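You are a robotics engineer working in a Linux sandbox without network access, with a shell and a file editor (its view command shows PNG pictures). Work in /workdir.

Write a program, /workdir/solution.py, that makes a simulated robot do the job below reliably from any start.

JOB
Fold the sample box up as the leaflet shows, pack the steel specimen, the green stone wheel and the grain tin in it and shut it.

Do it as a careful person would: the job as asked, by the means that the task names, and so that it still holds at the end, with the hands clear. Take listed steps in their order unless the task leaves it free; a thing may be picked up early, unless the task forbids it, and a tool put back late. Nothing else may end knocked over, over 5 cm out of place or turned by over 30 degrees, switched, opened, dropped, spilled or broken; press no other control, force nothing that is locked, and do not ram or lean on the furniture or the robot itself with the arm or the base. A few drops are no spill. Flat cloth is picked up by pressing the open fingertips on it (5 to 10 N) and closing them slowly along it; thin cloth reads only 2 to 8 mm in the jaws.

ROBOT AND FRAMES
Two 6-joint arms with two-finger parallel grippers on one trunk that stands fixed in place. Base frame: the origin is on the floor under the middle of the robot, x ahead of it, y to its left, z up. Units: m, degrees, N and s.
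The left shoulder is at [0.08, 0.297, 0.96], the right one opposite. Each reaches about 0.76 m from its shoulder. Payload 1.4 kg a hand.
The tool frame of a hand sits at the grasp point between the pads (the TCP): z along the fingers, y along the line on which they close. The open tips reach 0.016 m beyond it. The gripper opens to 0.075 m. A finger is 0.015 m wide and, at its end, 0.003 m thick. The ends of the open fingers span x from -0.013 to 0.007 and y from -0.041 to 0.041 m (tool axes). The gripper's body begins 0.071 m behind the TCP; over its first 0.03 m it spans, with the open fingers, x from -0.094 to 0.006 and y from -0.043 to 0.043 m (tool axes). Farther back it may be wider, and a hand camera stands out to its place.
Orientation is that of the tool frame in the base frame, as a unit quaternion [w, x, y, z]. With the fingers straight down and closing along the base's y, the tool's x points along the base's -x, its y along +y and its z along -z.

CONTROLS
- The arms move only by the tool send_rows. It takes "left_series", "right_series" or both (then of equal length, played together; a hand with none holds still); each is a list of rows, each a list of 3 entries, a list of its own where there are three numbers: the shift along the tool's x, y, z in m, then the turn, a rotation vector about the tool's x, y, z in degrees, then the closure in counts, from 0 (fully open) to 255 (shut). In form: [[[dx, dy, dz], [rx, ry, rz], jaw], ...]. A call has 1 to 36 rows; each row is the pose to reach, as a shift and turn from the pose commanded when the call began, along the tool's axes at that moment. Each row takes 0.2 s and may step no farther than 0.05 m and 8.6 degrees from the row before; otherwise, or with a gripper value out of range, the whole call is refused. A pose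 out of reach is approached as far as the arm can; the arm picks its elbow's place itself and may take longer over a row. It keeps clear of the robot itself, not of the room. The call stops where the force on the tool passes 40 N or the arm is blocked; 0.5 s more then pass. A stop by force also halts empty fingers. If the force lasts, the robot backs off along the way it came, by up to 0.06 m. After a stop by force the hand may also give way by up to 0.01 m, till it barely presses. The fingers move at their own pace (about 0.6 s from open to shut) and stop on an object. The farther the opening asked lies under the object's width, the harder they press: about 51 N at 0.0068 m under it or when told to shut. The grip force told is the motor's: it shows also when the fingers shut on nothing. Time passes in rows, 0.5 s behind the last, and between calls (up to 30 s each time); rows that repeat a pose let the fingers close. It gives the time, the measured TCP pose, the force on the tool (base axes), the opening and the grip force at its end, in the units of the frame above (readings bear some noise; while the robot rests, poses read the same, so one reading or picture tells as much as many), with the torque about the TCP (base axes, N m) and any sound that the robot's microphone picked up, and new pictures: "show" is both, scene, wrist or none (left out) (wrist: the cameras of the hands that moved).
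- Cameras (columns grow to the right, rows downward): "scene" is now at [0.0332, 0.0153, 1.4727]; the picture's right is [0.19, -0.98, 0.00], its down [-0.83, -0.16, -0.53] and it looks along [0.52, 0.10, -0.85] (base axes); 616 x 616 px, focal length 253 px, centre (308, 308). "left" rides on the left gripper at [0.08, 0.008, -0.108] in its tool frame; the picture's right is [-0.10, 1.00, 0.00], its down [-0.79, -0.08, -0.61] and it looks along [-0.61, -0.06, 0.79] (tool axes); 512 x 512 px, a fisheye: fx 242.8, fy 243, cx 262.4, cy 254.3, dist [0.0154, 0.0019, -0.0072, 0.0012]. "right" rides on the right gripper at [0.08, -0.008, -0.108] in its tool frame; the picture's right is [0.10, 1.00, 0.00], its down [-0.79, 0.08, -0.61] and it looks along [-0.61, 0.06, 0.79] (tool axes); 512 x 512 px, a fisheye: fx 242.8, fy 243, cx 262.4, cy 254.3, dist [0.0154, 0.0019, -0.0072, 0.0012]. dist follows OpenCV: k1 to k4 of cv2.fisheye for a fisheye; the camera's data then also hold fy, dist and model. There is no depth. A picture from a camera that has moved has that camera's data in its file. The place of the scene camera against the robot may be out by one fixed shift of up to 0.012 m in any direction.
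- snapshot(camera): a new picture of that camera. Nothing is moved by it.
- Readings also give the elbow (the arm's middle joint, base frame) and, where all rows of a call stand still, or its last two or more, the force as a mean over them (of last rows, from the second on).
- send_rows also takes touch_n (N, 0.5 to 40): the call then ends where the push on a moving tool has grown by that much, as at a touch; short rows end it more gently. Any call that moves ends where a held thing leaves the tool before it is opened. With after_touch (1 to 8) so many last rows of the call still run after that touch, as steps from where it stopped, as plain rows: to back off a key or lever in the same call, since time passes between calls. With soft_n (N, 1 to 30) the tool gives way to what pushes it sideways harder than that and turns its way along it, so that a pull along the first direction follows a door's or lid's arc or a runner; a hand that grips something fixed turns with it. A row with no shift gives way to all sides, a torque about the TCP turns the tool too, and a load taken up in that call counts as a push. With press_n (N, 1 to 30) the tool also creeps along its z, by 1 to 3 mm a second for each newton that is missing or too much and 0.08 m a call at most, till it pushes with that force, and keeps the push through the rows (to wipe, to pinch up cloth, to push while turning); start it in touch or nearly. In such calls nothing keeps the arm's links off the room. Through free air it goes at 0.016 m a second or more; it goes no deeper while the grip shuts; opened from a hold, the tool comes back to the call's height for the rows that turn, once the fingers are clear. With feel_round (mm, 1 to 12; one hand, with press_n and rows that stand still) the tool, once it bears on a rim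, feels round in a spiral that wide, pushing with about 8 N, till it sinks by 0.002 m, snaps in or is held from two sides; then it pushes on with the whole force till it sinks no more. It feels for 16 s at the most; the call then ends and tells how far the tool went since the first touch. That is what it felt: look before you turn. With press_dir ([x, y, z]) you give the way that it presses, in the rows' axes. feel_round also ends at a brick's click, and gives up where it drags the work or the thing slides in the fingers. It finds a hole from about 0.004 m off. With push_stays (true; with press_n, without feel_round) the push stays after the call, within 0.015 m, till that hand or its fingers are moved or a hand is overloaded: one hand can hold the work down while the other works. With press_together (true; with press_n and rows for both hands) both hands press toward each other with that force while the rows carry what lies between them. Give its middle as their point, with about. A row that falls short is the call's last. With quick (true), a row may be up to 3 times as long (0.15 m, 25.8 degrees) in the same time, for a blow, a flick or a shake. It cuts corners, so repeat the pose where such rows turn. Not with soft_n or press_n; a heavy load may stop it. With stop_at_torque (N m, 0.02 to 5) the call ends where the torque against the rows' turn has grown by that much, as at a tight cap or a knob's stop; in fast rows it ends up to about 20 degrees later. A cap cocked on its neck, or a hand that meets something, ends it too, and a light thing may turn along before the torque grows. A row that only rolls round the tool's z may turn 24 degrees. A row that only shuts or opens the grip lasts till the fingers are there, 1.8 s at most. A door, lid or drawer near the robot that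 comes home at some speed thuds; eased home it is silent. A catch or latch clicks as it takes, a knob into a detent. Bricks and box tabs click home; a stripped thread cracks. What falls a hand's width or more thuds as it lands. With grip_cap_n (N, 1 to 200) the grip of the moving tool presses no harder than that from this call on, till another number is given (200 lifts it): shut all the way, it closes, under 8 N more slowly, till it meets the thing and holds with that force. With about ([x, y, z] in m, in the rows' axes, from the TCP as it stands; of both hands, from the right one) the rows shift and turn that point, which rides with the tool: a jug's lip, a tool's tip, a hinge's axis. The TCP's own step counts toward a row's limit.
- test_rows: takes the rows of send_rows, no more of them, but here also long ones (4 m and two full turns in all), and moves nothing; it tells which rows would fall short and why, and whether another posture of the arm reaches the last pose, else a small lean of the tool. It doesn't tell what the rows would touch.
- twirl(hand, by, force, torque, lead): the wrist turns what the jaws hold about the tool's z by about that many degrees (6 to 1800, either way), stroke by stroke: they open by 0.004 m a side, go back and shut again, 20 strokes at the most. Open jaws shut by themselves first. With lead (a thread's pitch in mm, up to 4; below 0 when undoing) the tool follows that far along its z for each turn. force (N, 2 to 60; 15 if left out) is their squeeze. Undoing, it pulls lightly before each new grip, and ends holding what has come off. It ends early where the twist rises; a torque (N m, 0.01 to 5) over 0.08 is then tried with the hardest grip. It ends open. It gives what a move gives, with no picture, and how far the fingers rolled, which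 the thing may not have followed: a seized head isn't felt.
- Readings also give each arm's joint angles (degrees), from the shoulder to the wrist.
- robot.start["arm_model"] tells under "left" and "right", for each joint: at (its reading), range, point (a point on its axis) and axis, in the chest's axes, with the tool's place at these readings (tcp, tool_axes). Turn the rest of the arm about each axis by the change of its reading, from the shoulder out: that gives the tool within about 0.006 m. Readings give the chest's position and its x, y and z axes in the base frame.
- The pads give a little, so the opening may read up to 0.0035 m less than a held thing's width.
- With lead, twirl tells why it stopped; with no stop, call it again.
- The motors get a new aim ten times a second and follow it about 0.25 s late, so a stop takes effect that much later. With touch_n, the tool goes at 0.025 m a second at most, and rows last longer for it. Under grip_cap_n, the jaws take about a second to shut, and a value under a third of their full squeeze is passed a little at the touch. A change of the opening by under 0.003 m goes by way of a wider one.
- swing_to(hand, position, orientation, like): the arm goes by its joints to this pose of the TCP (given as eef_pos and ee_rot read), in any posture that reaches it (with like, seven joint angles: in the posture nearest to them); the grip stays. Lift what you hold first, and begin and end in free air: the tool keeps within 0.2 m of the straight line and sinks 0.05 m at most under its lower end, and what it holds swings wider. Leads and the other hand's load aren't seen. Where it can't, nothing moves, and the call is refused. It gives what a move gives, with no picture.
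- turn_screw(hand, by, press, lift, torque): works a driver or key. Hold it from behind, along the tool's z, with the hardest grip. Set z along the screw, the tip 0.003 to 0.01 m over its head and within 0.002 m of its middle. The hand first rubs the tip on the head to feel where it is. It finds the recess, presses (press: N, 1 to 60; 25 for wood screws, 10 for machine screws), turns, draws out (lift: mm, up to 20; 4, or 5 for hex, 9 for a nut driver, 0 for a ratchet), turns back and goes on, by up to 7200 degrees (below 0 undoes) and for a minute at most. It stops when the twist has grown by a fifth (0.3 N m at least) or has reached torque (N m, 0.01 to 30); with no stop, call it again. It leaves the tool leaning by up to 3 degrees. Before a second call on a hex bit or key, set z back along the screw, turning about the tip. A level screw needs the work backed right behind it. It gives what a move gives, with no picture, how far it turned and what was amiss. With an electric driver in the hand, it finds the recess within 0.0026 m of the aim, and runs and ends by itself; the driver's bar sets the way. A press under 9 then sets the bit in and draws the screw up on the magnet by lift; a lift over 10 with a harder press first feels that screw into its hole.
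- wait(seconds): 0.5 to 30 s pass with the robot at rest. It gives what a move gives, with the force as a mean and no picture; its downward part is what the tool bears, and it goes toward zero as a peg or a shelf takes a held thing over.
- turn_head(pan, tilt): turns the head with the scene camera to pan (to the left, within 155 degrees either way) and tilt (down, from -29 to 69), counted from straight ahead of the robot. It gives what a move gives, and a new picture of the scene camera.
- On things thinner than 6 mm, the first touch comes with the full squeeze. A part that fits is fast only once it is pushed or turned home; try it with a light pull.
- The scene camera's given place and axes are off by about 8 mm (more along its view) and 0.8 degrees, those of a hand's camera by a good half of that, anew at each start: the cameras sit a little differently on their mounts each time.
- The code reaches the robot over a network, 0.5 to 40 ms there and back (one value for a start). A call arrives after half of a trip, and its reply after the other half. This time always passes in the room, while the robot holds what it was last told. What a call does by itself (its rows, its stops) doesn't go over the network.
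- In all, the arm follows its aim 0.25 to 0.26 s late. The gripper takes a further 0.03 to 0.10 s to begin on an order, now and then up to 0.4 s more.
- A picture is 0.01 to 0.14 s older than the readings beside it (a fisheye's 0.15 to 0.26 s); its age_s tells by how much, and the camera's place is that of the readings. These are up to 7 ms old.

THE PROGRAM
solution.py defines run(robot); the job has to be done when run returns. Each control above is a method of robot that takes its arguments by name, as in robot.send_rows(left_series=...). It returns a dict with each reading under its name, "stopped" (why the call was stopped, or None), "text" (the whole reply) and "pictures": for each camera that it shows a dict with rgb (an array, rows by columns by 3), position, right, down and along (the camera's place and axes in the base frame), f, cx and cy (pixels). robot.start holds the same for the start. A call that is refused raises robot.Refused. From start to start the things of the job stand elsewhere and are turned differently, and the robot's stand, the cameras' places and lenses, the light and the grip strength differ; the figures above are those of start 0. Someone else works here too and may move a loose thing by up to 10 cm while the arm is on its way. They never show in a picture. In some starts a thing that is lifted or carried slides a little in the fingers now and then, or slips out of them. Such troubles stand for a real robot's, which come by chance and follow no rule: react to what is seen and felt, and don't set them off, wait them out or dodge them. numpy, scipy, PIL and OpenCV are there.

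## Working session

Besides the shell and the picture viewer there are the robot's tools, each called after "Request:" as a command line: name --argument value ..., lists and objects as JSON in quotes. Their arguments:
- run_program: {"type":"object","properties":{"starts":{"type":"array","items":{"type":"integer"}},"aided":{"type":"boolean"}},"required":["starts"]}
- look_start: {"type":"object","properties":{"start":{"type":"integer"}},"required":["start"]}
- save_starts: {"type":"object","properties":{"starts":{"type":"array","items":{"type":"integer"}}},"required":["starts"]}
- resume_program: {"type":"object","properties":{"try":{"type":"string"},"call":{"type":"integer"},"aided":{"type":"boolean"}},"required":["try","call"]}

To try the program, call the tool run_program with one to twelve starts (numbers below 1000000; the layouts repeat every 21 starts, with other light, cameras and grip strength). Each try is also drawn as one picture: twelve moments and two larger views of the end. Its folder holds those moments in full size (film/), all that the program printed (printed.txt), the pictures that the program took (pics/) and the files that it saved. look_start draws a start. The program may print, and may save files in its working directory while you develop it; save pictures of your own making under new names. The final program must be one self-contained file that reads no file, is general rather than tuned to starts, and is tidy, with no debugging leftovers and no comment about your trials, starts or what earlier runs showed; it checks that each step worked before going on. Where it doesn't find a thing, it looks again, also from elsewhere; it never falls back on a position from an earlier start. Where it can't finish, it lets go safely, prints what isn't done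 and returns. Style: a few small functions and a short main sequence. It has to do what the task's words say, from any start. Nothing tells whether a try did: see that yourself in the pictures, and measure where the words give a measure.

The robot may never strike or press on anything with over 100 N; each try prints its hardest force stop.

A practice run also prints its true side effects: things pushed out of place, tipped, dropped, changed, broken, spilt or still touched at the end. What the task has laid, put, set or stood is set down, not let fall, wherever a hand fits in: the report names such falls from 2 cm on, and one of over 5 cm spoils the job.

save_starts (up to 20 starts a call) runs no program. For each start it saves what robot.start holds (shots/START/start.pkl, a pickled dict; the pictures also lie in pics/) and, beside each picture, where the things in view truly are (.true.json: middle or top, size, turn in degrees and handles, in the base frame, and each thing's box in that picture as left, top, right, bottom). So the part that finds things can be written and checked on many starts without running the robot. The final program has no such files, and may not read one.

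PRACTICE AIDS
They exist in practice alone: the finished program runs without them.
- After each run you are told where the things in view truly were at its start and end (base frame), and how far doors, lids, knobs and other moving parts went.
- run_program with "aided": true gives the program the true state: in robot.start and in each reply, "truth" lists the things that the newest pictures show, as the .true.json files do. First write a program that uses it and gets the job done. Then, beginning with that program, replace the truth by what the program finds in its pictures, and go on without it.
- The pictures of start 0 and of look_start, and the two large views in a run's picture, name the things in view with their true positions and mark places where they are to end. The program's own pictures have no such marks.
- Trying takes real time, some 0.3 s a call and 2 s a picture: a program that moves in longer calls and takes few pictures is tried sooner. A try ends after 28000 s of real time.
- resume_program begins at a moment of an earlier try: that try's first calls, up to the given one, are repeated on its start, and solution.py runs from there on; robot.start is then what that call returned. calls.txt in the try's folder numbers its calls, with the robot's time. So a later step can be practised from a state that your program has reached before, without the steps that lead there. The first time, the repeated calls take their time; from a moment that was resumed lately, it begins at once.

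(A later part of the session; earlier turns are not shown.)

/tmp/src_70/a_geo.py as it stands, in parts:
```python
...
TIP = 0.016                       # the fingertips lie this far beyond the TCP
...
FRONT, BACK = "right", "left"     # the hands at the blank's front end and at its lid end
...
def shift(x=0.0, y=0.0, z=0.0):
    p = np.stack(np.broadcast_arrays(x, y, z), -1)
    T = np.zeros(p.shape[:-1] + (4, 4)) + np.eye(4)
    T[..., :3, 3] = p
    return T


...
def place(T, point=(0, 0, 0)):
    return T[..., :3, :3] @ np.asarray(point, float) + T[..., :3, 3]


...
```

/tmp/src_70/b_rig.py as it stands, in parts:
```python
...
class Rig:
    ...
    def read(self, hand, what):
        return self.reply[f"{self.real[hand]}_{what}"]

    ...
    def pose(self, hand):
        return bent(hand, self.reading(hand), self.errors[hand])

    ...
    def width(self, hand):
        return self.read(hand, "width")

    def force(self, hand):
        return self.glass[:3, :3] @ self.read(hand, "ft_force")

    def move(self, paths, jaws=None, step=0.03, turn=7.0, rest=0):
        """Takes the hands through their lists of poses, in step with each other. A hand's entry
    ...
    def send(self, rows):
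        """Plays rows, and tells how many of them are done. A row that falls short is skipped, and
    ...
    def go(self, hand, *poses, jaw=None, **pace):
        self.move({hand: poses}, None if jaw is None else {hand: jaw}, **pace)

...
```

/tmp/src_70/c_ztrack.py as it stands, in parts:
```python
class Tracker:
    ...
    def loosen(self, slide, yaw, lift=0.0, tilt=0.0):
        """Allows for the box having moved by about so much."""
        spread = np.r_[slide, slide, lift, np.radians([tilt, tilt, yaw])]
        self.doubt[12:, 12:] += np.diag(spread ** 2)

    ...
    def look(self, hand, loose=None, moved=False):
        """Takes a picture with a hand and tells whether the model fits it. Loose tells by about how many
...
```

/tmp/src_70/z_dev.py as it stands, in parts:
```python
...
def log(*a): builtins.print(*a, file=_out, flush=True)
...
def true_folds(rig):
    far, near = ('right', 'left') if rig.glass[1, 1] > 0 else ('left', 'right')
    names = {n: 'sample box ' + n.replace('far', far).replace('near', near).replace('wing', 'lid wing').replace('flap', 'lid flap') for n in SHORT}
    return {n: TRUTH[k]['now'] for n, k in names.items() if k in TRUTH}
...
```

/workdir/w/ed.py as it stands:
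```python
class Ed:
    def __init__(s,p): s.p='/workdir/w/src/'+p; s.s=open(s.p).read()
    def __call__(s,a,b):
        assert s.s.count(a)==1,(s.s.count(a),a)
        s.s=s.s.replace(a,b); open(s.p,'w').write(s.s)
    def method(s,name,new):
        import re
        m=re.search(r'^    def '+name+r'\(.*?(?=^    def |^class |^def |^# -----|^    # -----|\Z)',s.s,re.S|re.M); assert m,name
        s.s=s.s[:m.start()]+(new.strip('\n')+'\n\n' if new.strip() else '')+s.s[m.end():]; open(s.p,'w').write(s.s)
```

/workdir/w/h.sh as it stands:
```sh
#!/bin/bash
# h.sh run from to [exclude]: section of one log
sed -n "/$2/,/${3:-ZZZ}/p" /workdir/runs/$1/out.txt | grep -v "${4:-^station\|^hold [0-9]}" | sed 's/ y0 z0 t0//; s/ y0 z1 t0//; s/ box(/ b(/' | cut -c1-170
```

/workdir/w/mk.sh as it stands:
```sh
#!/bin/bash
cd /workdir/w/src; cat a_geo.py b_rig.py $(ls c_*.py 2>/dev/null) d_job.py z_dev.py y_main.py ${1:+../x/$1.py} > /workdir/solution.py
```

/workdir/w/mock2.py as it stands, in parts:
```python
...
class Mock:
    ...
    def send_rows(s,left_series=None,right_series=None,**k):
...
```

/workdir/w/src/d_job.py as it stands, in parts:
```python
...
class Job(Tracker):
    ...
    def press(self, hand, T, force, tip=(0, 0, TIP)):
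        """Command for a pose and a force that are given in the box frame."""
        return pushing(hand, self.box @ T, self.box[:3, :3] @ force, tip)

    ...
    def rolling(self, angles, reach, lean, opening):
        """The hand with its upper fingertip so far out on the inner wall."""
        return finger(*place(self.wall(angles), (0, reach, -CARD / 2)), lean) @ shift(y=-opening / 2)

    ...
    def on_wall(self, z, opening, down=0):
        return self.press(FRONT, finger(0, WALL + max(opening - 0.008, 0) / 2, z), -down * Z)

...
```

```bash
cd /workdir/w; for s in 2 8 3; do echo "#### $s"; ./h.sh 071_start$s "==== roll" "==== far wing" | cut -c1-120 | sed -n '6,40p' | grep -v FAULT | awk '/^shut/ && !/[TI]=/ {next} {print}'; done; echo "#### 0"; ./h.sh 071_start0 "==== seat" | head -14 | cut -c1-120; grep -h -A4 "^felt" ../runs/071_start{2,3}/out.txt | grep "^felt\|^rest\|^grip" | paste - - - - | cut -c1-190
```

```text
#### 2
roll   t=328 r (0 -65 69.6) F(-0.9 -1.4 1.4) w=45.9 g=0 b(-1 -3) y1 z0 t0 Ef=90 ef=90 F=90 
roll   t=329 r (0 -59 66.5) F(-0.9 -2.5 6.0) w=46.3 g=2 b(-1 -3) y1 z0 t0 Ef=97 ef=96 T=12 I=24 
roll   t=330 r (0 -54 60.4) F(0.2 -0.5 9.8) w=44.0 g=4 b(-1 -3) y1 z0 t0 Ef=102 ef=100 T=29 I=28 
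roll   t=332 r (0 -56 45.1) F(-0.2 2.8 7.5) w=42.7 g=4 b(-1 -3) y1 z0 t0 S=88 s=88 Ef=89 ef=89 F=84 T=80 I=30 
roll   t=333 r (0 -55 38.6) F(0.4 2.6 8.4) w=42.7 g=3 b(-1 -3) y1 z0 t0 F=87 T=91 I=36 
roll   t=336 r (0 -51 22.4) F(-0.5 1.6 5.4) w=35.6 g=2 b(-1 -3) y1 z0 t0 T=98 I=52 
roll   t=338 r (0 -49 5.5) F(-0.4 2.2 3.1) w=31.4 g=1 b(-1 -3) y1 z0 t0 I=62 
roll   t=339 r (0 -46 2.5) F(-0.5 -1.1 6.4) w=30.1 g=0 b(-1 -3) y1 z0 t0 
==== seat (call 191)
deep   t=341 r (0 -57 4.5) F(-0.2 0.3 1.1) w=30.1 g=1 b(-1 -3) y1 z0 t0 T=96 I=57 
shut   t=344 r (-1 -63 5.4) F(-0.2 -0.2 -1.0) w=19.6 g=0 b(0 -3) y1 z0 t0 F=90 T=70 I=106 
shut   t=346 r (0 -68 4.6) F(0.1 0.8 0.6) w=9.1 g=13 b(0 -3) y1 z0 t0 I=110 
shut   t=348 r (0 -67 4.5) F(0.4 0.4 -0.5) w=12.8 g=0 b(0 -3) y1 z0 t0 I=109 
shut   t=349 r (0 -68 4.9) F(-0.5 0.3 -0.1) w=8.5 g=52 b(0 -3) y1 z0 t0 I=110 
shut   t=350 r (0 -67 5.2) F(0.2 -0.4 -0.9) w=13.3 g=0 b(0 -3) y1 z0 t0 I=109 
shut   t=352 r (0 -68 5.5) F(-0.8 -0.2 0.4) w=8.4 g=52 b(0 -3) y1 z0 t0 T=72 
shut   t=354 r (0 -66 6.8) F(1.1 0.8 -0.2) w=13.4 g=1 b(0 -3) y1 z0 t0 T=75 I=104 
out    t=355 r (2 -64 62.1) F(-0.3 0.2 -0.7) w=25.6 g=0 b(0 -3) y1 z0 t0 
   SOUND heard: click, click ['heard']
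top    t=358 r (1 -69 50.9) F(-0.5 -0.6 11.3) w=0.0 g=35 b(0 -3) y1 z0 t0 T=81 I=98 
wall   t=362 r (0 -69 26.3) F(-2.1 -0.7 1.2) w=9.0 g=52 b(0 -3) y1 z0 t0 I=100 
==== far wing (call 210)
#### 8
roll   t=329 r (0 -65 69.4) F(-1.2 -2.4 2.0) w=46.3 g=0 b(1 -2) Ef=90 ef=90 F=91 
roll   t=330 r (0 -59 65.3) F(-0.2 -4.2 5.8) w=46.0 g=2 b(1 -1) Ef=101 ef=99 T=12 I=23 
roll   t=331 r (0 -56 59.4) F(-0.3 -1.6 10.0) w=44.1 g=4 b(1 -1) Ef=106 ef=102 T=27 I=27 
roll   t=333 r (-1 -58 44.1) F(-0.7 1.8 7.9) w=42.7 g=4 b(1 -1) S=87 s=88 Ef=89 ef=89 F=85 T=80 
roll   t=334 r (-2 -58 39.7) F(0.2 1.2 11.2) w=42.6 g=4 b(1 -1) T=92 I=28 
roll   t=337 r (-1 -51 18.7) F(0.2 1.7 4.7) w=35.3 g=2 b(1 -2) S=90 F=89 T=98 I=55 
roll   t=339 r (-1 -49 3.3) F(-0.8 1.2 1.9) w=31.5 g=1 b(1 -2) I=62 
roll   t=340 r (-1 -47 0.8) F(-1.3 -1.9 6.6) w=30.6 g=0 b(1 -2) I=61 
==== seat (call 189)
deep   t=342 r (0 -58 3.1) F(-0.2 0.2 0.5) w=30.4 g=2 b(1 -2) T=96 I=57 
shut   t=344 r (0 -62 3.4) F(-0.7 -1.3 -1.5) w=21.6 g=13 b(1 -2) T=84 I=80 
shut   t=346 r (0 -65 4.1) F(0.5 0.9 -0.6) w=14.9 g=0 b(1 -2) y1 z0 t0 T=71 I=103 
shut   t=347 r (0 -68 4.4) F(1.0 0.6 -0.0) w=9.1 g=18 b(1 -2) y1 z0 t0 T=69 I=111 
shut   t=349 r (0 -66 4.3) F(0.2 0.3 -0.2) w=12.9 g=0 b(1 -2) y1 z0 t0 T=70 I=106 
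shut   t=350 r (0 -68 4.4) F(0.1 0.5 -0.5) w=8.2 g=57 b(1 -2) y1 z0 t0 T=68 I=112 
shut   t=352 r (0 -66 5.0) F(0.2 -0.5 -0.0) w=12.9 g=1 b(1 -2) y1 z0 t0 T=70 I=106 
shut   t=353 r (0 -68 5.3) F(-0.0 0.1 -0.5) w=8.5 g=57 b(1 -2) y1 z0 t0 T=69 I=112 
shut   t=356 r (0 -67 6.2) F(0.1 -0.9 -0.3) w=12.6 g=2 b(1 -2) y1 z0 t0 T=70 I=106 
out    t=357 r (0 -63 61.5) F(-0.3 -0.7 -0.8) w=25.0 g=0 b(1 -2) y1 z0 t0 
top    t=360 r (0 -68 50.5) F(0.3 0.2 10.9) w=0.0 g=43 b(1 -2) y1 z0 t0 
deep   t=364 r (0 -60 2.8) F(0.4 -0.1 -0.2) w=30.0 g=0 b(1 -2) y1 z0 t0 
shut   t=365 r (0 -63 3.0) F(1.4 1.5 -0.2) w=20.1 g=1 b(1 -2) y1 z0 t0 T=68 I=98 
shut   t=367 r (0 -65 4.5) F(1.0 2.2 -0.3) w=17.7 g=0 b(1 -2) y1 z0 t0 T=70 I=104 
shut   t=368 r (0 -68 4.4) F(0.1 0.6 0.3) w=9.1 g=9 b(1 -2) y1 z0 t0 T=68 I=112 
shut   t=370 r (0 -66 4.1) F(0.0 -0.2 1.0) w=13.5 g=1 b(1 -2) y1 z0 t0 T=70 I=105 
shut   t=371 r (0 -68 4.3) F(0.4 0.3 -0.3) w=8.8 g=28 b(1 -2) y1 z0 t0 I=111 
shut   t=373 r (0 -67 5.4) F(-0.1 0.2 0.1) w=12.7 g=0 b(1 -2) y1 z0 t0 I=107 
shut   t=374 r (0 -68 5.3) F(1.5 0.2 -0.3) w=8.4 g=57 b(1 -2) T=73 
shut   t=376 r (0 -68 5.4) F(-0.7 -0.1 0.6) w=13.3 g=0 b(1 -2) T=74 I=104 
out    t=377 r (1 -63 61.4) F(-1.0 -0.9 -0.3) w=25.0 g=0 b(1 -2) 
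   SOUND heard: click, click ['heard']
top    t=380 r (0 -68 48.7) F(1.9 0.1 14.6) w=0.2 g=39 b(1 -2) T=81 I=98 
wall   t=385 r (0 -69 25.2) F(-0.2 -0.2 0.6) w=8.8 g=58 b(1 -2) y1 z0 t0 I=99 
==== far wing (call 222)
#### 3
roll   t=345 r (-1 -65 69.3) F(0.4 -1.6 1.8) w=45.9 g=2 b(-1 -1) Ef=90 ef=90 F=90 
roll   t=346 r (-1 -58 65.1) F(-0.5 -4.0 6.2) w=46.4 g=2 b(-1 -1) Ef=107 ef=106 T=14 I=25 
roll   t=347 r (-1 -53 58.4) F(0.9 -0.2 8.2) w=43.9 g=4 b(-1 -1) T=38 I=26 
roll   t=349 r (-1 -56 40.2) F(0.9 1.8 8.9) w=43.4 g=4 b(-1 -1) S=90 s=90 Ef=90 ef=90 F=88 T=97 I=29 
roll   t=350 r (-1 -55 35.3) F(-0.5 1.6 8.5) w=43.2 g=4 b(-1 -1) I=39 
roll   t=353 r (-3 -52 14.2) F(0.7 1.7 4.1) w=35.6 g=1 b(-1 -1) I=60 
roll   t=354 r (-3 -48 6.6) F(-0.5 0.1 3.4) w=31.4 g=1 b(-1 -1) I=62 
roll   t=355 r (-3 -46 4.6) F(-0.9 -0.3 7.7) w=30.1 g=0 b(-1 -1) 
==== seat (call 199)
deep   t=357 r (-2 -57 6.2) F(-0.2 0.0 1.8) w=30.8 g=2 b(-1 -1) I=57 
shut   t=359 r (-2 -62 6.4) F(0.8 -0.3 1.0) w=21.6 g=13 b(-1 -1) T=84 I=80 
shut   t=362 r (-1 -65 5.5) F(0.5 0.4 -0.4) w=14.9 g=0 b(-1 0) T=70 I=106 
shut   t=363 r (-1 -66 5.8) F(1.2 0.1 0.9) w=8.8 g=37 b(-1 0) I=110 
shut   t=364 r (0 -66 6.1) F(0.6 0.5 0.0) w=12.5 g=0 b(-1 0) I=109 
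shut   t=365 r (0 -67 6.1) F(0.3 0.1 0.4) w=8.3 g=59 b(-1 0) I=110 
shut   t=367 r (0 -66 6.2) F(0.2 -0.2 -0.7) w=13.3 g=0 b(-1 0) I=108 
shut   t=368 r (0 -67 6.3) F(0.8 -0.8 -0.3) w=8.5 g=59 b(-1 0) I=110 
shut   t=370 r (0 -65 7.5) F(-0.1 -0.5 0.1) w=13.6 g=0 b(-1 0) I=109 
out    t=371 r (0 -63 62.5) F(0.1 -0.9 -0.3) w=25.5 g=0 b(-1 0) 
top    t=374 r (1 -66 54.2) F(1.0 0.1 14.5) w=0.1 g=41 b(-1 0) 
deep   t=378 r (0 -61 5.7) F(-1.8 -3.4 1.6) w=29.9 g=0 b(-1 0) 
shut   t=380 r (0 -64 5.7) F(-0.3 1.0 0.3) w=14.9 g=1 b(-1 0) I=102 
shut   t=382 r (1 -68 6.1) F(-0.4 0.1 0.3) w=8.9 g=20 b(-1 0) T=68 I=112 
shut   t=383 r (0 -66 5.8) F(-0.7 0.0 0.6) w=12.9 g=0 b(-1 0) T=70 I=107 
shut   t=384 r (0 -67 6.2) F(0.4 0.1 0.3) w=8.6 g=60 b(-1 -1) T=69 I=111 
shut   t=386 r (0 -65 5.8) F(-0.2 -0.7 -0.5) w=12.9 g=1 b(-1 -1) T=70 I=106 
shut   t=388 r (0 -67 6.0) F(0.8 1.0 0.4) w=8.6 g=33 b(-1 -1) T=69 I=112 
shut   t=389 r (0 -65 5.5) F(0.1 0.4 1.1) w=13.4 g=0 b(-1 -1) T=70 I=105 
out    t=390 r (0 -62 61.0) F(-0.1 0.5 -0.6) w=24.4 g=0 b(-1 -1) 
top    t=393 r (0 -66 53.9) F(-1.1 -1.0 16.2) w=0.0 g=46 b(-1 -1) 
deep   t=397 r (2 -60 7.5) F(1.3 1.4 -0.1) w=30.2 g=0 b(-1 -1) 
shut   t=398 r (2 -62 6.0) F(0.6 1.0 -0.4) w=20.4 g=1 b(-1 -1) T=68 I=98 
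#### 0
==== seat (call 190)
deep   t=341 r (-3 -62 6.7) F(-1.0 -0.3 -0.0) w=30.3 g=2 b(2 -7) y-1 z0 t0 I=58 
shut   t=342 r (-2 -65 7.2) F(0.5 -1.5 0.1) w=21.5 g=14 b(3 -7) y-1 z0 t0 T=82 I=82 
   FAULT stopped in row 3 (left hand): the held thing left the tool; the comman [] of 4
shut   t=344 r (0 -67 7.3) F(-0.9 -1.3 -0.3) w=15.5 g=0 b(3 -6) y-1 z0 t0 T=70 I=106 
shut   t=346 r (0 -70 7.5) F(1.1 -0.4 0.1) w=9.1 g=10 b(3 -6) y-1 z0 t0 T=69 I=111 
shut   t=347 r (-1 -69 7.5) F(-0.7 -0.8 -0.1) w=13.3 g=0 b(3 -6) y-1 z0 t0 I=107 
shut   t=348 r (0 -70 7.5) F(-1.5 -3.1 0.2) w=8.4 g=51 b(3 -5) T=68 I=112 
shut   t=350 r (0 -68 7.1) F(0.2 -1.7 -0.3) w=14.0 g=6 b(3 -5) T=70 I=105 
shut   t=352 r (0 -70 6.9) F(-1.5 -2.3 0.5) w=8.9 g=51 b(3 -6) T=72 I=109 
shut   t=353 r (0 -69 7.0) F(-1.0 -1.4 -0.0) w=12.7 g=1 b(3 -6) T=70 
out    t=355 r (-1 -64 60.0) F(0.0 0.1 0.1) w=24.6 g=0 b(3 -6) 
top    t=357 r (3 -63 29.1) F(1.2 2.0 1.5) w=0.0 g=39 b(3 -6) 
deep   t=361 r (1 -60 49.0) F(-0.4 -2.5 18.1) w=30.4 g=2 b(3 -6) F=87 T=58 I=63 
felt -4.2 F [-0.2 -1.9 10. ] shift [ 0.798 -0.934 -4.186]	rest [-2.393  0.074 -1.377]	rest [-1.479 -0.451 -0.963]	grip 19.8
felt -3.5 F [-1.2 -0.3  7.5] shift [ 1.751  0.11  -3.547]	rest [-1.805 -1.581 -1.23 ]	rest [ 0.594 -0.834 -0.287]	grip 48.6
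felt -4.2 F [ 0.4 -0.6  6.1] shift [ 1.613 -0.211 -4.161]	rest [-1.797  0.36  -1.026]	rest [-0.393  0.389 -0.63 ]	grip 46.9
felt -2.1 F [-1.8  2.1 13.1] shift [ 1.392  0.076 -2.087]	rest [-2.554  0.366 -3.219]	rest [-0.052  0.213 -1.649]	grip 19.6
felt -1.2 F [-0.4  1.6  7.1] shift [ 0.615  0.031 -1.207]	rest [-0.318  1.038 -0.48 ]	rest [0.906 0.128 0.143]	grip 48.7
felt -4.4 F [-2.5 -2.4 11.4] shift [ 3.247  1.745 -4.355]	rest [-2.865 -1.479 -1.112]	rest [1.406 0.618 0.656]	grip 46.9
felt -5.1 F [ 0.1 -0.2  4.1] shift [ 0.963  1.674 -5.113]	rest [-2.339  0.707 -0.154]	rest [1.086 1.026 1.494]	grip 19.4
felt -3.0 F [ 1.9  1.2 11. ] shift [ 0.498 -0.383 -2.992]	rest [-1.606  2.73  -1.802]	rest [-0.085  0.515 -1.086]	grip 48.6
felt -1.9 F [ 1.1 -1.7 12.8] shift [ 0.344  0.334 -1.932]	rest [-1.513 -0.005 -1.732]	rest [-1.311 -0.009 -1.434]	grip 47.1
felt -6.0 F [-0.2 -1.5  9.4] shift [ 2.461  2.591 -6.04 ]	rest [-0.162 -3.144 -3.061]	rest [ 0.805  1.044 -0.619]	grip 19.7
felt -3.6 F [ 1.3 -0.9 10.3] shift [ 1.134  1.178 -3.64 ]	rest [-1.765 -1.805 -2.173]	rest [ 0.632  0.222 -1.326]	grip 48.4
felt -2.4 F [ 0.6 -0.6 10.8] shift [ 0.611  0.022 -2.355]	rest [-1.69   0.987 -0.318]	rest [ 0.014  0.665 -0.2  ]	grip 46.8
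```

```bash
cd /workdir/w; cat > /tmp/e.py <<'EOF'
import sys; sys.path.insert(0,'/workdir/w')
from ed import Ed
d=Ed('b_rig.py')
d('def move(self, paths, jaws=None, step=0.03, turn=7.0, rest=0):','def move(self, paths, jaws=None, step=0.03, turn=7.0, rest=0, **options):')
d('done = self.send({hand: found[:36] for hand, found in rows.items()})','done = self.send({hand: found[:36] for hand, found in rows.items()}, options)')
d('def send(self, rows):','def send(self, rows, options):')
d('self.robot.send_rows(**series)','self.robot.send_rows(**series, **options)')
EOF
python3 /tmp/e.py; cat > x/6.py <<'EOF'
def fine(j, tag, tip=0):
    f = true_folds(j.rig); rig = j.rig
    log(f"{tag:7s} y=%.1f z=%.1f" % tuple(1000 * place(inv(j.box) @ rig.pose(FRONT), (0, tip, TIP))[1:]), 'F(%.1f %.1f)' % tuple((rig.force(FRONT) @ j.box[:3, :3])[1:]), f"w={rig.width(FRONT) * 1000:.1f} g={rig.read(FRONT, 'grip_force'):.0f}",
        'F=%.1f T=%.1f I=%.1f sum=%.1f' % (f['front wall'], f['wall top'], f['inner wall'], f['front wall'] + f['wall top'] + f['inner wall'] - 90), 'E=%.0f/%.0f S=%.0f/%.0f' % tuple(f[k] for k in ('far front ear','near front ear','far side','near side')), rig.clicks or '')
def roll(j, *steps):
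    for angles, reach, lean, opening, push, down in steps:
        opening /= 1000
        T = j.rolling(angles, reach / 1000, lean, opening)
        j.rig.go(FRONT, j.press(FRONT, T, (0, push, -down), (0, opening / 2, TIP)), jaw=opening, step=0.012, turn=5, rest=1)
        fine(j, 'roll', opening / 2)
def exp(j):
    rig = j.rig
    rig.go(FRONT, j.box @ shift(z=0.02) @ j.rolling((32, 1, 14), 0.035, 76, 0.025) @ shift(z=-0.05), rest=1)
    j.loosen(0.002, 1)
    j.look(FRONT, {"front wall": 5, "wall top": 2, "inner wall": 6})
    F, I = j.folds["front wall"], j.folds["inner wall"]
    rig.go(FRONT, j.box @ j.rolling((F, 1, I), 0.028, 76, 0.02) @ shift(z=-0.04), jaw=0.02)
    roll(j, ((F,1,I), 28, 76, 20, 0, 0), ((52,3,I+1), 28, 76, 30, 1.7, -0.8), ((72,4,I+2), 28, 74, 40, 2.5, 0), ((90,6,I+3), 28, 66, 48, 3.0, 1.0),
         ((90,20,24), 28, 55, 52, 3.0, 3), ((90,38,32), 28, 44, 56, 1.8, 5), ((90,55,40), 28, 36, 56, 0, 6.5), ((90,68,50), 28, 28, 50, -2, 7),
         ((90,80,60), 30, 18, 42, -2, 7), ((90,85,65), 38, 8, 34, 0, 8), ((90,88,68), 44, 0, 30, 0, 8))
    rig.go(FRONT, j.on_wall(0.008, 0.03, 6), j.on_wall(0.008, 0.03, 1), rest=1); fine(j, 'deep')
    for o in (20, 15):
        rig.go(FRONT, j.on_wall(0.009, o / 1000), jaw=o / 1000, rest=2); fine(j, f'o={o}')
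    for rep in range(2):
        rig.go(FRONT, j.on_wall(0.009, 0.008), jaw=0, rest=3, grip_cap_n=200); fine(j, 'hard')
        for cap in (30, 22, 16, 12, 8):
            rig.go(FRONT, j.on_wall(0.009, 0.008, 6), rest=4, grip_cap_n=cap); fine(j, f'cap{cap}')
        rig.go(FRONT, j.on_wall(0.009, 0.008), jaw=0.014, rest=2, grip_cap_n=200); fine(j, 'open')
STAGES = STAGES[:[n for n, _ in STAGES].index('roll')] + [('roll', exp)]
EOF
./mk.sh 6; grep "==== roll" ../runs/071_start*/out.txt; sed -n 184,189p ../runs/071_start9/calls.txt | cut -c1-100
```

```text
../runs/071_start0/out.txt:==== roll (call 166)
../runs/071_start1/out.txt:==== roll (call 208)
../runs/071_start10/out.txt:==== roll (call 186)
../runs/071_start2/out.txt:==== roll (call 175)
../runs/071_start3/out.txt:==== roll (call 183)
../runs/071_start6/out.txt:==== roll (call 197)
../runs/071_start8/out.txt:==== roll (call 173)
../runs/071_start9/out.txt:==== roll (call 186)
184 339.2 s send_rows
185 340.9 s send_rows
186 341.9 s wait
187 343.7 s send_rows
188 343.8 s snapshot
189 344.8 s send_rows
```

Request:
resume_program --try "071_start9" --call 186 --aided true

```text
start 9: the program ran to its end; ended at 386 s after 33 calls; force stops 1, the hardest at 40 N; side effects: sample box is still touched; sample box inner is still touched; picture: runs/072_start9/film.png
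truly, at the start (base frame, m): sample box middle [0.512, 0.226, 0.741], turned 142.0 degrees; steel specimen middle [0.598, -0.126, 0.75], turned 11.0 degrees; sample box inside top [0.511, 0.225, 0.743], turned 142.0 degrees; green stone wheel middle [0.457, -0.194, 0.749], turned 179.0 degrees; grain tin middle [0.432, 0.492, 0.749], turned 151.0 degrees; sample box right back ear middle [0.37, 0.216, 0.741], turned to 0.0 degrees (shut 90.0, open 0.0); sample box right lid wing middle [0.321, 0.135, 0.741], turned to 0.0 degrees (shut 90.0, open 0.0); sample box lid flap middle [0.345, 0.012, 0.741], turned to 0.0 degrees (shut 90.0, open 0.0); sample box right side middle [0.428, 0.291, 0.741], turned to 0.0 degrees (shut 90.0, open 0.0); sample box back wall middle [0.453, 0.151, 0.741], turned to -0.0 degrees (shut 90.0, open 0.0); sample box lid middle [0.397, 0.079, 0.741], turned to 0.0 degrees (shut 90.0, open 0.0); sample box right front ear middle [0.488, 0.368, 0.741], turned to -0.0 degrees (shut 90.0, open 0.0); sample box left lid wing middle [0.471, 0.019, 0.741], turned to 0.0 degrees (shut 90.0, open 0.0); sample box left back ear middle [0.537, 0.086, 0.741], turned to 0.0 degrees (shut 90.0, open 0.0); sample box front wall middle [0.571, 0.302, 0.741], turned to -0.0 degrees (shut 90.0, open 0.0); sample box left side middle [0.595, 0.161, 0.741], turned to -0.0 degrees (shut 90.0, open 0.0)
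truly, at the end (base frame, m): sample box middle [0.368, -0.106, 0.741], turned -174.0 degrees; steel specimen middle [0.594, -0.34, 0.75], turned -1.0 degrees; sample box inside top [0.368, -0.108, 0.743], turned -174.0 degrees; green stone wheel middle [0.518, -0.354, 0.749], turned -103.0 degrees; grain tin middle [0.432, 0.492, 0.749], turned 151.0 degrees; sample box front wall middle [0.361, -0.035, 0.766], turned to 89.8 degrees (shut 90.0, open 0.0); sample box inner wall middle [0.362, -0.042, 0.768], turned to 108.8 degrees (shut 90.0, open 0.0); sample box wall top middle [0.362, -0.038, 0.791], turned to 69.5 degrees (shut 90.0, open 0.0); sample box right front ear middle [0.309, -0.043, 0.766], turned to 89.6 degrees (shut 90.0, open 0.0); sample box left front ear middle [0.414, -0.033, 0.766], turned to 89.6 degrees (shut 90.0, open 0.0); sample box right back ear middle [0.32, -0.181, 0.766], turned to 87.2 degrees (shut 90.0, open 0.0); sample box back wall middle [0.377, -0.202, 0.741], turned to 0.1 degrees (shut 90.0, open 0.0); sample box right side middle [0.286, -0.114, 0.766], turned to 88.4 degrees (shut 90.0, open 0.0); sample box left back ear middle [0.43, -0.171, 0.766], turned to 84.7 degrees (shut 90.0, open 0.0); sample box left side middle [0.45, -0.098, 0.766], turned to 89.1 degrees (shut 90.0, open 0.0); sample box lid middle [0.386, -0.292, 0.742], turned to -0.1 degrees (shut 90.0, open 0.0)
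truly, parts that move: sample box right back ear turns from 90 (shut) to 0 (open) degrees: 0 at the start, -38.7 to 151.4 on the way, 87.2 at the end; sample box right lid wing turns from 90 (shut) to 0 (open) degrees: 0 at the start, 0 to 0.4 on the way, 0.3 at the end; sample box lid flap turns from 90 (shut) to 0 (open) degrees: 0 at the start, 0 to 0.4 on the way, 0.4 at the end; sample box right side turns from 90 (shut) to 0 (open) degrees: 0 at the start, 0 to 151 on the way, 88.4 at the end; sample box back wall turns from 90 (shut) to 0 (open) degrees: -0 at the start, -1.4 to 4.8 on the way, 0.1 at the end; sample box lid turns from 90 (shut) to 0 (open) degrees: 0 at the start, -0.5 to 4.4 on the way, -0.1 at the end; sample box right front ear turns from 90 (shut) to 0 (open) degrees: -0 at the start, -38.2 to 142 on the way, 89.6 at the end; sample box left lid wing turns from 90 (shut) to 0 (open) degrees: 0 at the start, 0 to 0.6 on the way, 0.5 at the end
```

```bash
cd /workdir/w; cat $(ls -d ../runs/* | tail -1)/out.txt | cut -c1-150
```

```text
==== roll (call 187)
look189 r 154/7 d(1 -1 0|0 -0 -0) F:28/28 T:1/1 I:13/13 S:89/85 box(3 0) y0 z0 t0 S=85 s=84 Ef=82 ef=83 Eb=85 eb=87 F=28 T=1 I=13 
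roll    y=-143.2 z=46.4 F(0.2 0.4) w=20.0 g=0 F=27.6 T=1.1 I=12.7 sum=-48.6 E=82/83 S=85/84 
roll    y=-117.8 z=68.9 F(-1.1 -0.2) w=30.1 g=0 F=48.2 T=2.8 I=13.9 sum=-25.1 E=82/83 S=85/84 
roll    y=-89.8 z=84.3 F(-2.3 0.9) w=40.2 g=0 F=65.6 T=6.4 I=18.6 sum=0.6 E=85/85 S=84/83 
roll    y=-60.5 z=88.0 F(-1.4 1.3) w=48.3 g=1 F=84.8 T=6.9 I=19.4 sum=21.1 E=89/89 S=83/82 
roll    y=-49.6 z=80.7 F(-1.7 2.8) w=52.0 g=1 F=90.6 T=10.7 I=23.7 sum=35.0 E=91/91 S=83/82 
roll    y=-37.9 z=69.2 F(0.4 3.7) w=56.6 g=2 F=90.8 T=29.4 I=32.9 sum=63.1 E=93/93 S=83/82 
roll    y=-39.2 z=51.5 F(1.7 5.0) w=56.5 g=2 F=83.9 T=65.0 I=34.3 sum=93.2 E=89/89 S=84/85 
roll    y=-42.9 z=36.4 F(2.8 4.3) w=50.1 g=2 F=86.1 T=68.3 I=59.8 sum=124.2 E=89/89 S=87/87 
roll    y=-52.5 z=19.4 F(1.7 4.1) w=42.6 g=1 F=88.7 T=90.2 I=71.4 sum=160.3 E=90/90 S=89/89 
roll    y=-47.3 z=6.3 F(0.9 4.0) w=34.6 g=1 F=88.7 T=90.4 I=71.0 sum=160.1 E=90/90 S=89/89 
roll    y=-45.5 z=4.6 F(-0.7 5.6) w=29.4 g=0 F=88.7 T=90.2 I=70.6 sum=159.5 E=90/90 S=89/89 
deep    y=-55.2 z=7.6 F(-2.5 0.2) w=29.8 g=2 F=88.2 T=88.5 I=65.3 sum=152.0 E=90/90 S=89/89 
o=20    y=-59.2 z=8.2 F(0.5 0.6) w=21.6 g=8 F=88.6 T=84.1 I=80.7 sum=163.4 E=90/90 S=89/89 
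   FAULT stopped in row 3 (left hand): the held thing left the tool; the comman [] of 3
o=15    y=-63.4 z=8.6 F(0.4 -0.2) w=15.5 g=0 F=89.4 T=70.2 I=104.6 sum=174.2 E=90/90 S=89/89 
hard    y=-65.4 z=8.5 F(1.5 -0.0) w=8.4 g=52 F=90.0 T=70.7 I=109.5 sum=180.2 E=90/90 S=89/88 
cap30   y=-65.7 z=7.5 F(1.1 4.9) w=8.4 g=32 F=90.0 T=70.7 I=109.5 sum=180.2 E=90/90 S=89/88 
cap22   y=-65.6 z=7.5 F(1.4 5.7) w=8.7 g=22 F=90.0 T=70.7 I=109.4 sum=180.1 E=90/90 S=89/88 
cap16   y=-65.4 z=7.6 F(-0.0 6.1) w=8.8 g=16 F=90.0 T=70.7 I=109.4 sum=180.1 E=90/90 S=89/88 
cap12   y=-65.7 z=7.4 F(0.2 4.4) w=9.0 g=12 F=89.9 T=70.8 I=109.3 sum=180.0 E=90/90 S=89/88 
cap8    y=-65.7 z=7.4 F(2.0 4.7) w=9.0 g=11 F=89.9 T=70.8 I=109.3 sum=180.0 E=90/90 S=89/88 
open    y=-66.1 z=8.3 F(1.6 -0.8) w=14.3 g=0 F=89.8 T=69.5 I=108.8 sum=178.1 E=90/90 S=89/88 
hard    y=-65.9 z=8.1 F(0.6 0.5) w=8.3 g=52 F=90.0 T=70.9 I=109.3 sum=180.2 E=90/90 S=89/88 
cap30   y=-66.1 z=7.1 F(1.3 5.5) w=8.6 g=33 F=90.0 T=70.9 I=109.2 sum=180.1 E=90/90 S=89/88 
cap22   y=-66.0 z=7.1 F(1.8 4.9) w=8.7 g=21 F=90.0 T=71.0 I=109.2 sum=180.2 E=90/90 S=89/88 
cap16   y=-66.0 z=7.0 F(0.6 5.0) w=8.8 g=16 F=89.9 T=71.0 I=109.1 sum=180.0 E=90/90 S=89/88 
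cap12   y=-66.1 z=7.0 F(1.5 4.9) w=9.2 g=11 F=89.9 T=71.0 I=109.1 sum=180.0 E=90/90 S=89/88 
cap8    y=-66.1 z=7.0 F(1.4 5.4) w=9.2 g=11 F=89.9 T=71.0 I=109.1 sum=180.0 E=90/90 S=89/88 
open    y=-67.1 z=9.0 F(-0.2 0.3) w=14.0 g=0 F=89.8 T=69.5 I=108.8 sum=178.1 E=90/90 S=89/88 
```

```bash
cd /workdir/w; python3 - <<'EOF'
s=open('x/6.py').read()
a=s.index("    for rep in range(2):"); b=s.index("STAGES =")
s=s[:a]+'''    for cap, down in ((10, 20), (12, 24), (8, 20)):
        rig.go(FRONT, j.on_wall(0.017, 0.008), jaw=0.015, rest=1, grip_cap_n=200)
        rig.go(FRONT, j.on_wall(0.017, 0.008), jaw=0, rest=3); fine(j, 'hard')
        rig.go(FRONT, j.on_wall(0.017, 0.008), rest=2, grip_cap_n=cap); fine(j, f'cap{cap}')
        for f in (0.5, 0.75, 1):
            rig.go(FRONT, j.on_wall(0.015, 0.008, down * f), rest=2, step=0.015); fine(j, f'down{down * f:.0f}')
        rig.go(FRONT, j.on_wall(0.012, 0.008), step=0.02)
        rig.go(FRONT, j.on_wall(0.012, 0.008), jaw=0.015, rest=2, grip_cap_n=200); fine(j, 'open')
'''+s[b:]
open('x/6.py','w').write(s)
EOF
./mk.sh 6; ./h.sh 071_start2 "==== flap" | grep -B6 -A4 "RETRY" | cut -c1-150
```

```text
set    t=473 r (-4 34 7.0) F(-0.3 -0.6 0.5) w=19.6 g=52 b(0 0) 
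==== green stone wheel (call 270)
transfer green stone wheel right lean 0 0 slack 21.0 21.0 to [ 0.364 -0.062  0.743]
fly right up 0.03 back 0.0 free 30.0
good green 1.00 at (0.504 -0.330) off (10 6)
   FAULT stopped in row 6 (right hand): the force on the tool passed its limit  [] of 6
RETRY stopped in row 6 (right hand): the force on the tool passed its limit at 40 N (the readings are from after the stop); the commanded pose is now 
fly right up 0.0 back 0.0 free 30.0
box again [ 0.393 -0.048  0.74 ] 0.6763577515803105
fly right up 0.0 back 0.0 free 30.0
fly left up 0.0 back 0.0 free 30.0
```

Request:
resume_program --try "071_start9" --call 186 --aided true

```text
start 9: the program ran to its end; ended at 406 s after 42 calls; force stops 0; side effects: sample box is still touched; sample box front is still touched; sample box inner is still touched; picture: runs/073_start9/film.png
truly, at the start (base frame, m): sample box middle [0.512, 0.226, 0.741], turned 142.0 degrees; steel specimen middle [0.598, -0.126, 0.75], turned 11.0 degrees; sample box inside top [0.511, 0.225, 0.743], turned 142.0 degrees; green stone wheel middle [0.457, -0.194, 0.749], turned 179.0 degrees; grain tin middle [0.432, 0.492, 0.749], turned 151.0 degrees; sample box right back ear middle [0.37, 0.216, 0.741], turned to 0.0 degrees (shut 90.0, open 0.0); sample box right lid wing middle [0.321, 0.135, 0.741], turned to 0.0 degrees (shut 90.0, open 0.0); sample box lid flap middle [0.345, 0.012, 0.741], turned to 0.0 degrees (shut 90.0, open 0.0); sample box right side middle [0.428, 0.291, 0.741], turned to 0.0 degrees (shut 90.0, open 0.0); sample box back wall middle [0.453, 0.151, 0.741], turned to -0.0 degrees (shut 90.0, open 0.0); sample box lid middle [0.397, 0.079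, 0.741], turned to 0.0 degrees (shut 90.0, open 0.0); sample box right front ear middle [0.488, 0.368, 0.741], turned to -0.0 degrees (shut 90.0, open 0.0); sample box left lid wing middle [0.471, 0.019, 0.741], turned to 0.0 degrees (shut 90.0, open 0.0); sample box left back ear middle [0.537, 0.086, 0.741], turned to 0.0 degrees (shut 90.0, open 0.0); sample box front wall middle [0.571, 0.302, 0.741], turned to -0.0 degrees (shut 90.0, open 0.0); sample box left side middle [0.595, 0.161, 0.741], turned to -0.0 degrees (shut 90.0, open 0.0)
truly, at the end (base frame, m): sample box middle [0.369, -0.107, 0.741], turned -175.0 degrees; steel specimen middle [0.594, -0.34, 0.75], turned -1.0 degrees; sample box inside top [0.369, -0.109, 0.743], turned -175.0 degrees; green stone wheel middle [0.518, -0.354, 0.749], turned -103.0 degrees; grain tin middle [0.432, 0.492, 0.749], turned 151.0 degrees; sample box inner wall middle [0.363, -0.045, 0.769], turned to 112.2 degrees (shut 90.0, open 0.0); sample box front wall middle [0.362, -0.036, 0.766], turned to 89.7 degrees (shut 90.0, open 0.0); sample box wall top middle [0.362, -0.038, 0.791], turned to 59.5 degrees (shut 90.0, open 0.0); sample box right front ear middle [0.309, -0.044, 0.767], turned to 89.6 degrees (shut 90.0, open 0.0); sample box left front ear middle [0.415, -0.034, 0.767], turned to 89.6 degrees (shut 90.0, open 0.0); sample box right back ear middle [0.32, -0.181, 0.766], turned to 87.2 degrees (shut 90.0, open 0.0); sample box back wall middle [0.378, -0.202, 0.741], turned to 0.2 degrees (shut 90.0, open 0.0); sample box right side middle [0.287, -0.115, 0.766], turned to 88.0 degrees (shut 90.0, open 0.0); sample box left back ear middle [0.431, -0.172, 0.766], turned to 84.7 degrees (shut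 90.0, open 0.0); sample box left side middle [0.451, -0.099, 0.766], turned to 88.0 degrees (shut 90.0, open 0.0); sample box lid middle [0.386, -0.292, 0.742], turned to -0.1 degrees (shut 90.0, open 0.0)
truly, parts that move: sample box right back ear turns from 90 (shut) to 0 (open) degrees: 0 at the start, 0 to 87.3 on the way, 87.2 at the end; sample box right lid wing turns from 90 (shut) to 0 (open) degrees: 0 at the start, 0 to 0 on the way, 0 at the end; sample box lid flap turns from 90 (shut) to 0 (open) degrees: 0 at the start, 0 to 0 on the way, 0 at the end; sample box right side turns from 90 (shut) to 0 (open) degrees: 0 at the start, 0 to 88.1 on the way, 88 at the end; sample box back wall turns from 90 (shut) to 0 (open) degrees: -0 at the start, -0 to 0.2 on the way, 0.2 at the end; sample box lid turns from 90 (shut) to 0 (open) degrees: 0 at the start, -0.2 to 0 on the way, -0.1 at the end; sample box right front ear turns from 90 (shut) to 0 (open) degrees: -0 at the start, -0 to 92.6 on the way, 89.6 at the end; sample box left lid wing turns from 90 (shut) to 0 (open) degrees: 0 at the start, 0 to 0 on the way, 0 at the end
```

```bash
cd /workdir/w; sed -n '/^deep/,$p' $(ls -d ../runs/* | tail -1)/out.txt | cut -c1-100
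```

```text
deep    y=-55.2 z=7.8 F(0.1 -0.3) w=30.0 g=2 F=87.7 T=61.3 I=91.2 sum=150.2 E=89/89 S=88/88 
o=20    y=-60.9 z=7.2 F(1.4 -2.9) w=18.6 g=3 F=89.2 T=59.5 I=108.1 sum=166.8 E=90/90 S=88/88 
o=15    y=-63.2 z=7.2 F(0.5 -0.4) w=13.9 g=2 F=89.8 T=61.3 I=112.8 sum=173.9 E=90/90 S=88/88 
hard    y=-65.9 z=10.6 F(1.7 0.1) w=8.5 g=25 F=90.4 T=62.3 I=117.4 sum=180.1 E=90/90 S=88/88 
cap10   y=-65.9 z=10.6 F(1.0 -0.5) w=8.5 g=24 F=90.4 T=62.3 I=117.4 sum=180.1 E=90/90 S=88/88 
down10  y=-66.0 z=8.7 F(-0.0 7.2) w=8.5 g=24 F=90.4 T=62.3 I=117.4 sum=180.1 E=90/90 S=88/88 
down15  y=-65.9 z=7.8 F(0.6 11.7) w=8.5 g=24 F=90.4 T=62.3 I=117.3 sum=180.0 E=90/90 S=88/88 
down20  y=-65.9 z=7.0 F(1.9 16.3) w=8.5 g=25 F=90.4 T=62.3 I=117.3 sum=180.0 E=90/90 S=88/88 
open    y=-64.0 z=10.5 F(1.5 -0.6) w=14.8 g=0 F=89.8 T=60.5 I=112.5 sum=172.8 E=90/90 S=88/88 
hard    y=-66.4 z=11.6 F(0.0 -0.7) w=8.4 g=52 F=90.4 T=61.7 I=117.9 sum=180.0 E=90/90 S=88/88 
cap12   y=-66.4 z=11.6 F(-0.6 -0.2) w=8.8 g=14 F=90.4 T=61.7 I=117.9 sum=180.0 E=90/90 S=88/88 
down12  y=-66.1 z=9.5 F(0.4 9.2) w=8.8 g=13 F=90.4 T=61.7 I=117.9 sum=180.0 E=90/90 S=88/88 
down18  y=-66.3 z=8.4 F(-0.2 14.6) w=8.8 g=14 F=90.4 T=61.8 I=117.8 sum=180.0 E=90/90 S=88/88 
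down24  y=-66.3 z=7.0 F(-0.1 18.9) w=8.8 g=14 F=90.4 T=62.4 I=117.2 sum=180.0 E=90/90 S=88/88 
open    y=-64.3 z=10.7 F(0.5 -0.0) w=15.2 g=0 F=89.8 T=60.9 I=112.6 sum=173.3 E=90/90 S=88/88 
hard    y=-66.5 z=13.2 F(-0.4 0.4) w=8.8 g=22 F=90.5 T=61.0 I=118.5 sum=180.0 E=90/90 S=88/88 
cap8    y=-66.5 z=13.2 F(-0.2 -0.3) w=8.8 g=22 F=90.5 T=61.0 I=118.5 sum=180.0 E=90/90 S=88/88 
down10  y=-66.1 z=11.5 F(2.5 10.2) w=8.8 g=23 F=90.5 T=61.0 I=118.5 sum=180.0 E=90/90 S=88/88 
down15  y=-66.1 z=10.7 F(0.7 13.2) w=8.8 g=22 F=90.5 T=61.0 I=118.5 sum=180.0 E=90/90 S=88/88 
down20  y=-66.3 z=9.9 F(1.9 17.3) w=8.8 g=23 F=90.5 T=61.1 I=118.5 sum=180.1 E=90/90 S=88/88 
open    y=-63.6 z=13.1 F(1.6 0.1) w=14.9 g=1 F=89.7 T=59.5 I=112.2 sum=171.4 E=90/90 S=88/88 
```

```bash
cd /workdir/w; sed -n '1,/^deep/p' ../runs/073_start9/out.txt | cut -c1-110; ./h.sh 071_start3 "==== back" | grep -v "^fly\|^rest\|^felt\|^grip\|^good\|^transfer" | head -42 | cut -c1-150
```

```text
==== roll (call 187)
look189 r 166/6 d(1 -1 0|0 -0 -0) F:28/28 T:1/1 I:13/13 S:89/85 box(4 0) y0 z0 t0 S=85 s=84 Ef=82 ef=83 Eb=85 
roll    y=-143.5 z=46.3 F(0.2 0.4) w=20.0 g=0 F=27.6 T=1.1 I=12.7 sum=-48.6 E=82/83 S=85/84 
roll    y=-118.1 z=68.7 F(-1.2 -0.0) w=30.1 g=0 F=47.9 T=2.9 I=14.1 sum=-25.1 E=82/83 S=85/84 
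roll    y=-89.8 z=84.3 F(-2.2 1.0) w=40.2 g=0 F=65.7 T=6.4 I=18.6 sum=0.7 E=85/85 S=84/83 
roll    y=-59.9 z=87.9 F(-2.2 2.3) w=48.4 g=1 F=85.2 T=6.8 I=19.3 sum=21.3 E=89/89 S=83/82 
roll    y=-48.7 z=81.0 F(-1.8 2.5) w=52.1 g=1 F=90.6 T=11.1 I=24.5 sum=36.2 E=91/91 S=83/82 
roll    y=-38.7 z=71.2 F(0.2 4.0) w=56.7 g=2 F=90.7 T=25.8 I=32.8 sum=59.3 E=92/93 S=83/82 
roll    y=-37.8 z=51.7 F(0.7 5.3) w=56.8 g=2 F=83.9 T=62.5 I=35.9 sum=92.3 E=89/89 S=84/84 
roll    y=-42.9 z=36.3 F(3.1 4.1) w=50.1 g=2 F=85.8 T=62.9 I=65.5 sum=124.2 E=89/89 S=87/87 
roll    y=-52.7 z=19.6 F(1.7 3.4) w=42.9 g=2 F=88.5 T=69.5 I=91.6 sum=159.6 E=89/89 S=88/88 
roll    y=-50.2 z=6.1 F(0.9 3.1) w=34.7 g=1 F=88.7 T=68.8 I=97.4 sum=164.9 E=90/90 S=88/88 
roll    y=-51.1 z=4.2 F(-1.6 5.6) w=29.8 g=0 F=89.0 T=68.3 I=100.9 sum=168.2 E=90/90 S=88/88 
deep    y=-55.2 z=7.8 F(0.1 -0.3) w=30.0 g=2 F=87.7 T=61.3 I=91.2 sum=150.2 E=89/89 S=88/88 
==== back (call 283)
under  t=496 l (0 198 18.2) F(1.4 0.2 -1.4) w=0.0 g=45 b(0 -6) y1 z19 t15 
down   t=498 l (2 176 53.1) F(0.1 1.3 -1.9) w=0.0 g=45 b(2 -8) y1 z2 t1 lid=18 
rise   t=500 l (0 75 100.4) F(0.3 2.8 -0.4) w=0.0 g=45 b(2 -13) y1 z1 t0 B=22 lid=87 
left   t=506 l (-1 247 85.3) F(-1.6 -1.2 0.8) w=0.0 g=45 b(2 -13) y1 z0 t0 lid=44 
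look293 r 323/31 d(2 -6 0|-0 0 0) B:38/8 lid:2/44 b(-1 1) B=8 
==== steel specimen (call 294)
look304 l 282/40 d(1 -1 0|-0 0 -0) B:36/8 lid:1/44 b(-2 2) 
set    t=535 l (-2 42 7.1) F(-0.2 0.1 2.5) w=19.7 g=59 b(-2 2) 
==== green stone wheel (call 308)
look317 l 353/18 d(0 -1 0|-0 0 -0) B:35/8 lid:-0/44 b(-2 3) y1 z0 t0 
set    t=558 l (-33 -8 4.0) F(-1.3 1.3 0.9) w=48.4 g=59 b(-2 3) y1 z0 t0 
==== grain tin (call 321)
look331 r 280/17 d(3 2 0|-0 -0 0) B:33/8 lid:-1/44 b(-6 1) 
set    t=584 r (28 -12 6.4) F(-0.0 -1.1 1.6) w=46.8 g=57 b(-6 1) 
==== shut (call 335)
look337 r 266/42 d(-2 1 0|0 0 0) B:37/8 lid:-2/44 b(-4 1) 
steady t=598 r (0 -61 48.5) F(-0.9 0.3 8.1) w=0.0 g=41 b(-4 1) 
rise   t=601 l (2 74 106.9) F(-0.4 3.9 0.2) w=0.0 g=45 b(-2 -6) y-1 z1 t0 B=27 lid=84 
fall   t=602 l (0 26 127.5) F(-0.5 1.1 -1.0) w=0.0 g=46 b(-4 -59) y-1 z0 t0 I=96 
fall   t=603 l (2 -4 125.5) F(-1.3 2.1 1.0) w=0.0 g=45 b(-2 -84) y-2 z0 t0 Eb=89 eb=90 lid=87 
fall   t=606 l (1 -17 101.9) F(-0.8 2.2 1.4) w=0.0 g=46 b(-3 -110) y-1 z0 t0 B=17 lid=90 
look346 r 112/113 d(-1 0 0|-0 -0 -0) B:90/17 lid:72/90 flap:64/64 FAILED b(-3 -110) y-1 z0 t0 
tuck   t=608 r (-2 -48 86.1) F(1.2 -0.2 0.7) w=0.0 g=41 b(-3 -110) y-1 z0 t0 Eb=85 
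in     t=610 r (-3 -52 58.4) F(-1.0 -0.1 -0.9) w=0.0 g=40 b(-3 -126) Eb=79 B=12 lid=92 
off    t=611 r (0 -98 63.1) F(0.1 0.7 -0.1) w=0.0 g=40 b(-3 -126) 
home   t=613 l (-8 -17 17.1) F(-0.6 1.0 0.3) w=0.0 g=45 b(-3 -140) lid=76 
left   t=620 l (1 -38 134.5) F(-0.4 0.7 -0.3) w=0.0 g=46 b(-1 -158) y-1 z0 t0 B=17 lid=73 
look356 r 99/165 d(2 -11 0|-0 0 -1) B:87/8 lid:89/49 flap:86/63 Eb:90/78 FAILED b(0 -158) y-1 z0 t0 B=8 lid=49 
refind [ 0.004 -0.065  0.   ] -3.1816704627563475 0.48683672749492174
look356 r 141/153 d(-2 -3 0|-0 0 1) B:88/8 lid:91/49 flap:86/63 Eb:90/78 FAILED b(1 -93) y3 z0 t0 
RETRY the lid does not stay down
box again [ 0.402 -0.217  0.74 ] 0.41519455113251447
look364 r 255/64 d(0 5 0|0 0 0) B:52/8 lid:50/49 Eb:90/78 b(1 -1) 
look366 r 280/63 d(-1 -1 0|-0 0 0) B:52/8 Eb:89/78 b(1 0) 
wall   t=656 r (4 -67 25.6) F(0.0 0.4 0.1) w=8.8 g=59 b(1 2) I=98 
look374 r 226/111 d(-1 -8 0|0 0 -0) B:52/8 Eb:89/78 FAILED b(-4 -1) 
refind [-0.004 -0.002  0.   ] -1.3497829981793574 0.4670826923890872
look374 r 240/71 d(2 3 0|0 0 1) B:52/8 Eb:89/78 b(-2 -2) y1 z0 t0 
steady t=670 r (2 -64 49.5) F(-0.6 0.4 7.6) w=0.1 g=45 b(-2 -2) y1 z0 t0 
rise   t=672 l (1 81 103.4) F(0.2 4.0 1.4) w=0.0 g=45 b(-1 -9) B=19 lid=88 
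fall   t=673 l (-1 25 137.0) F(-0.8 1.2 -0.1) w=0.0 g=46 b(-2 -47) y1 z0 t0 Eb=86 I=97 lid=84 
```

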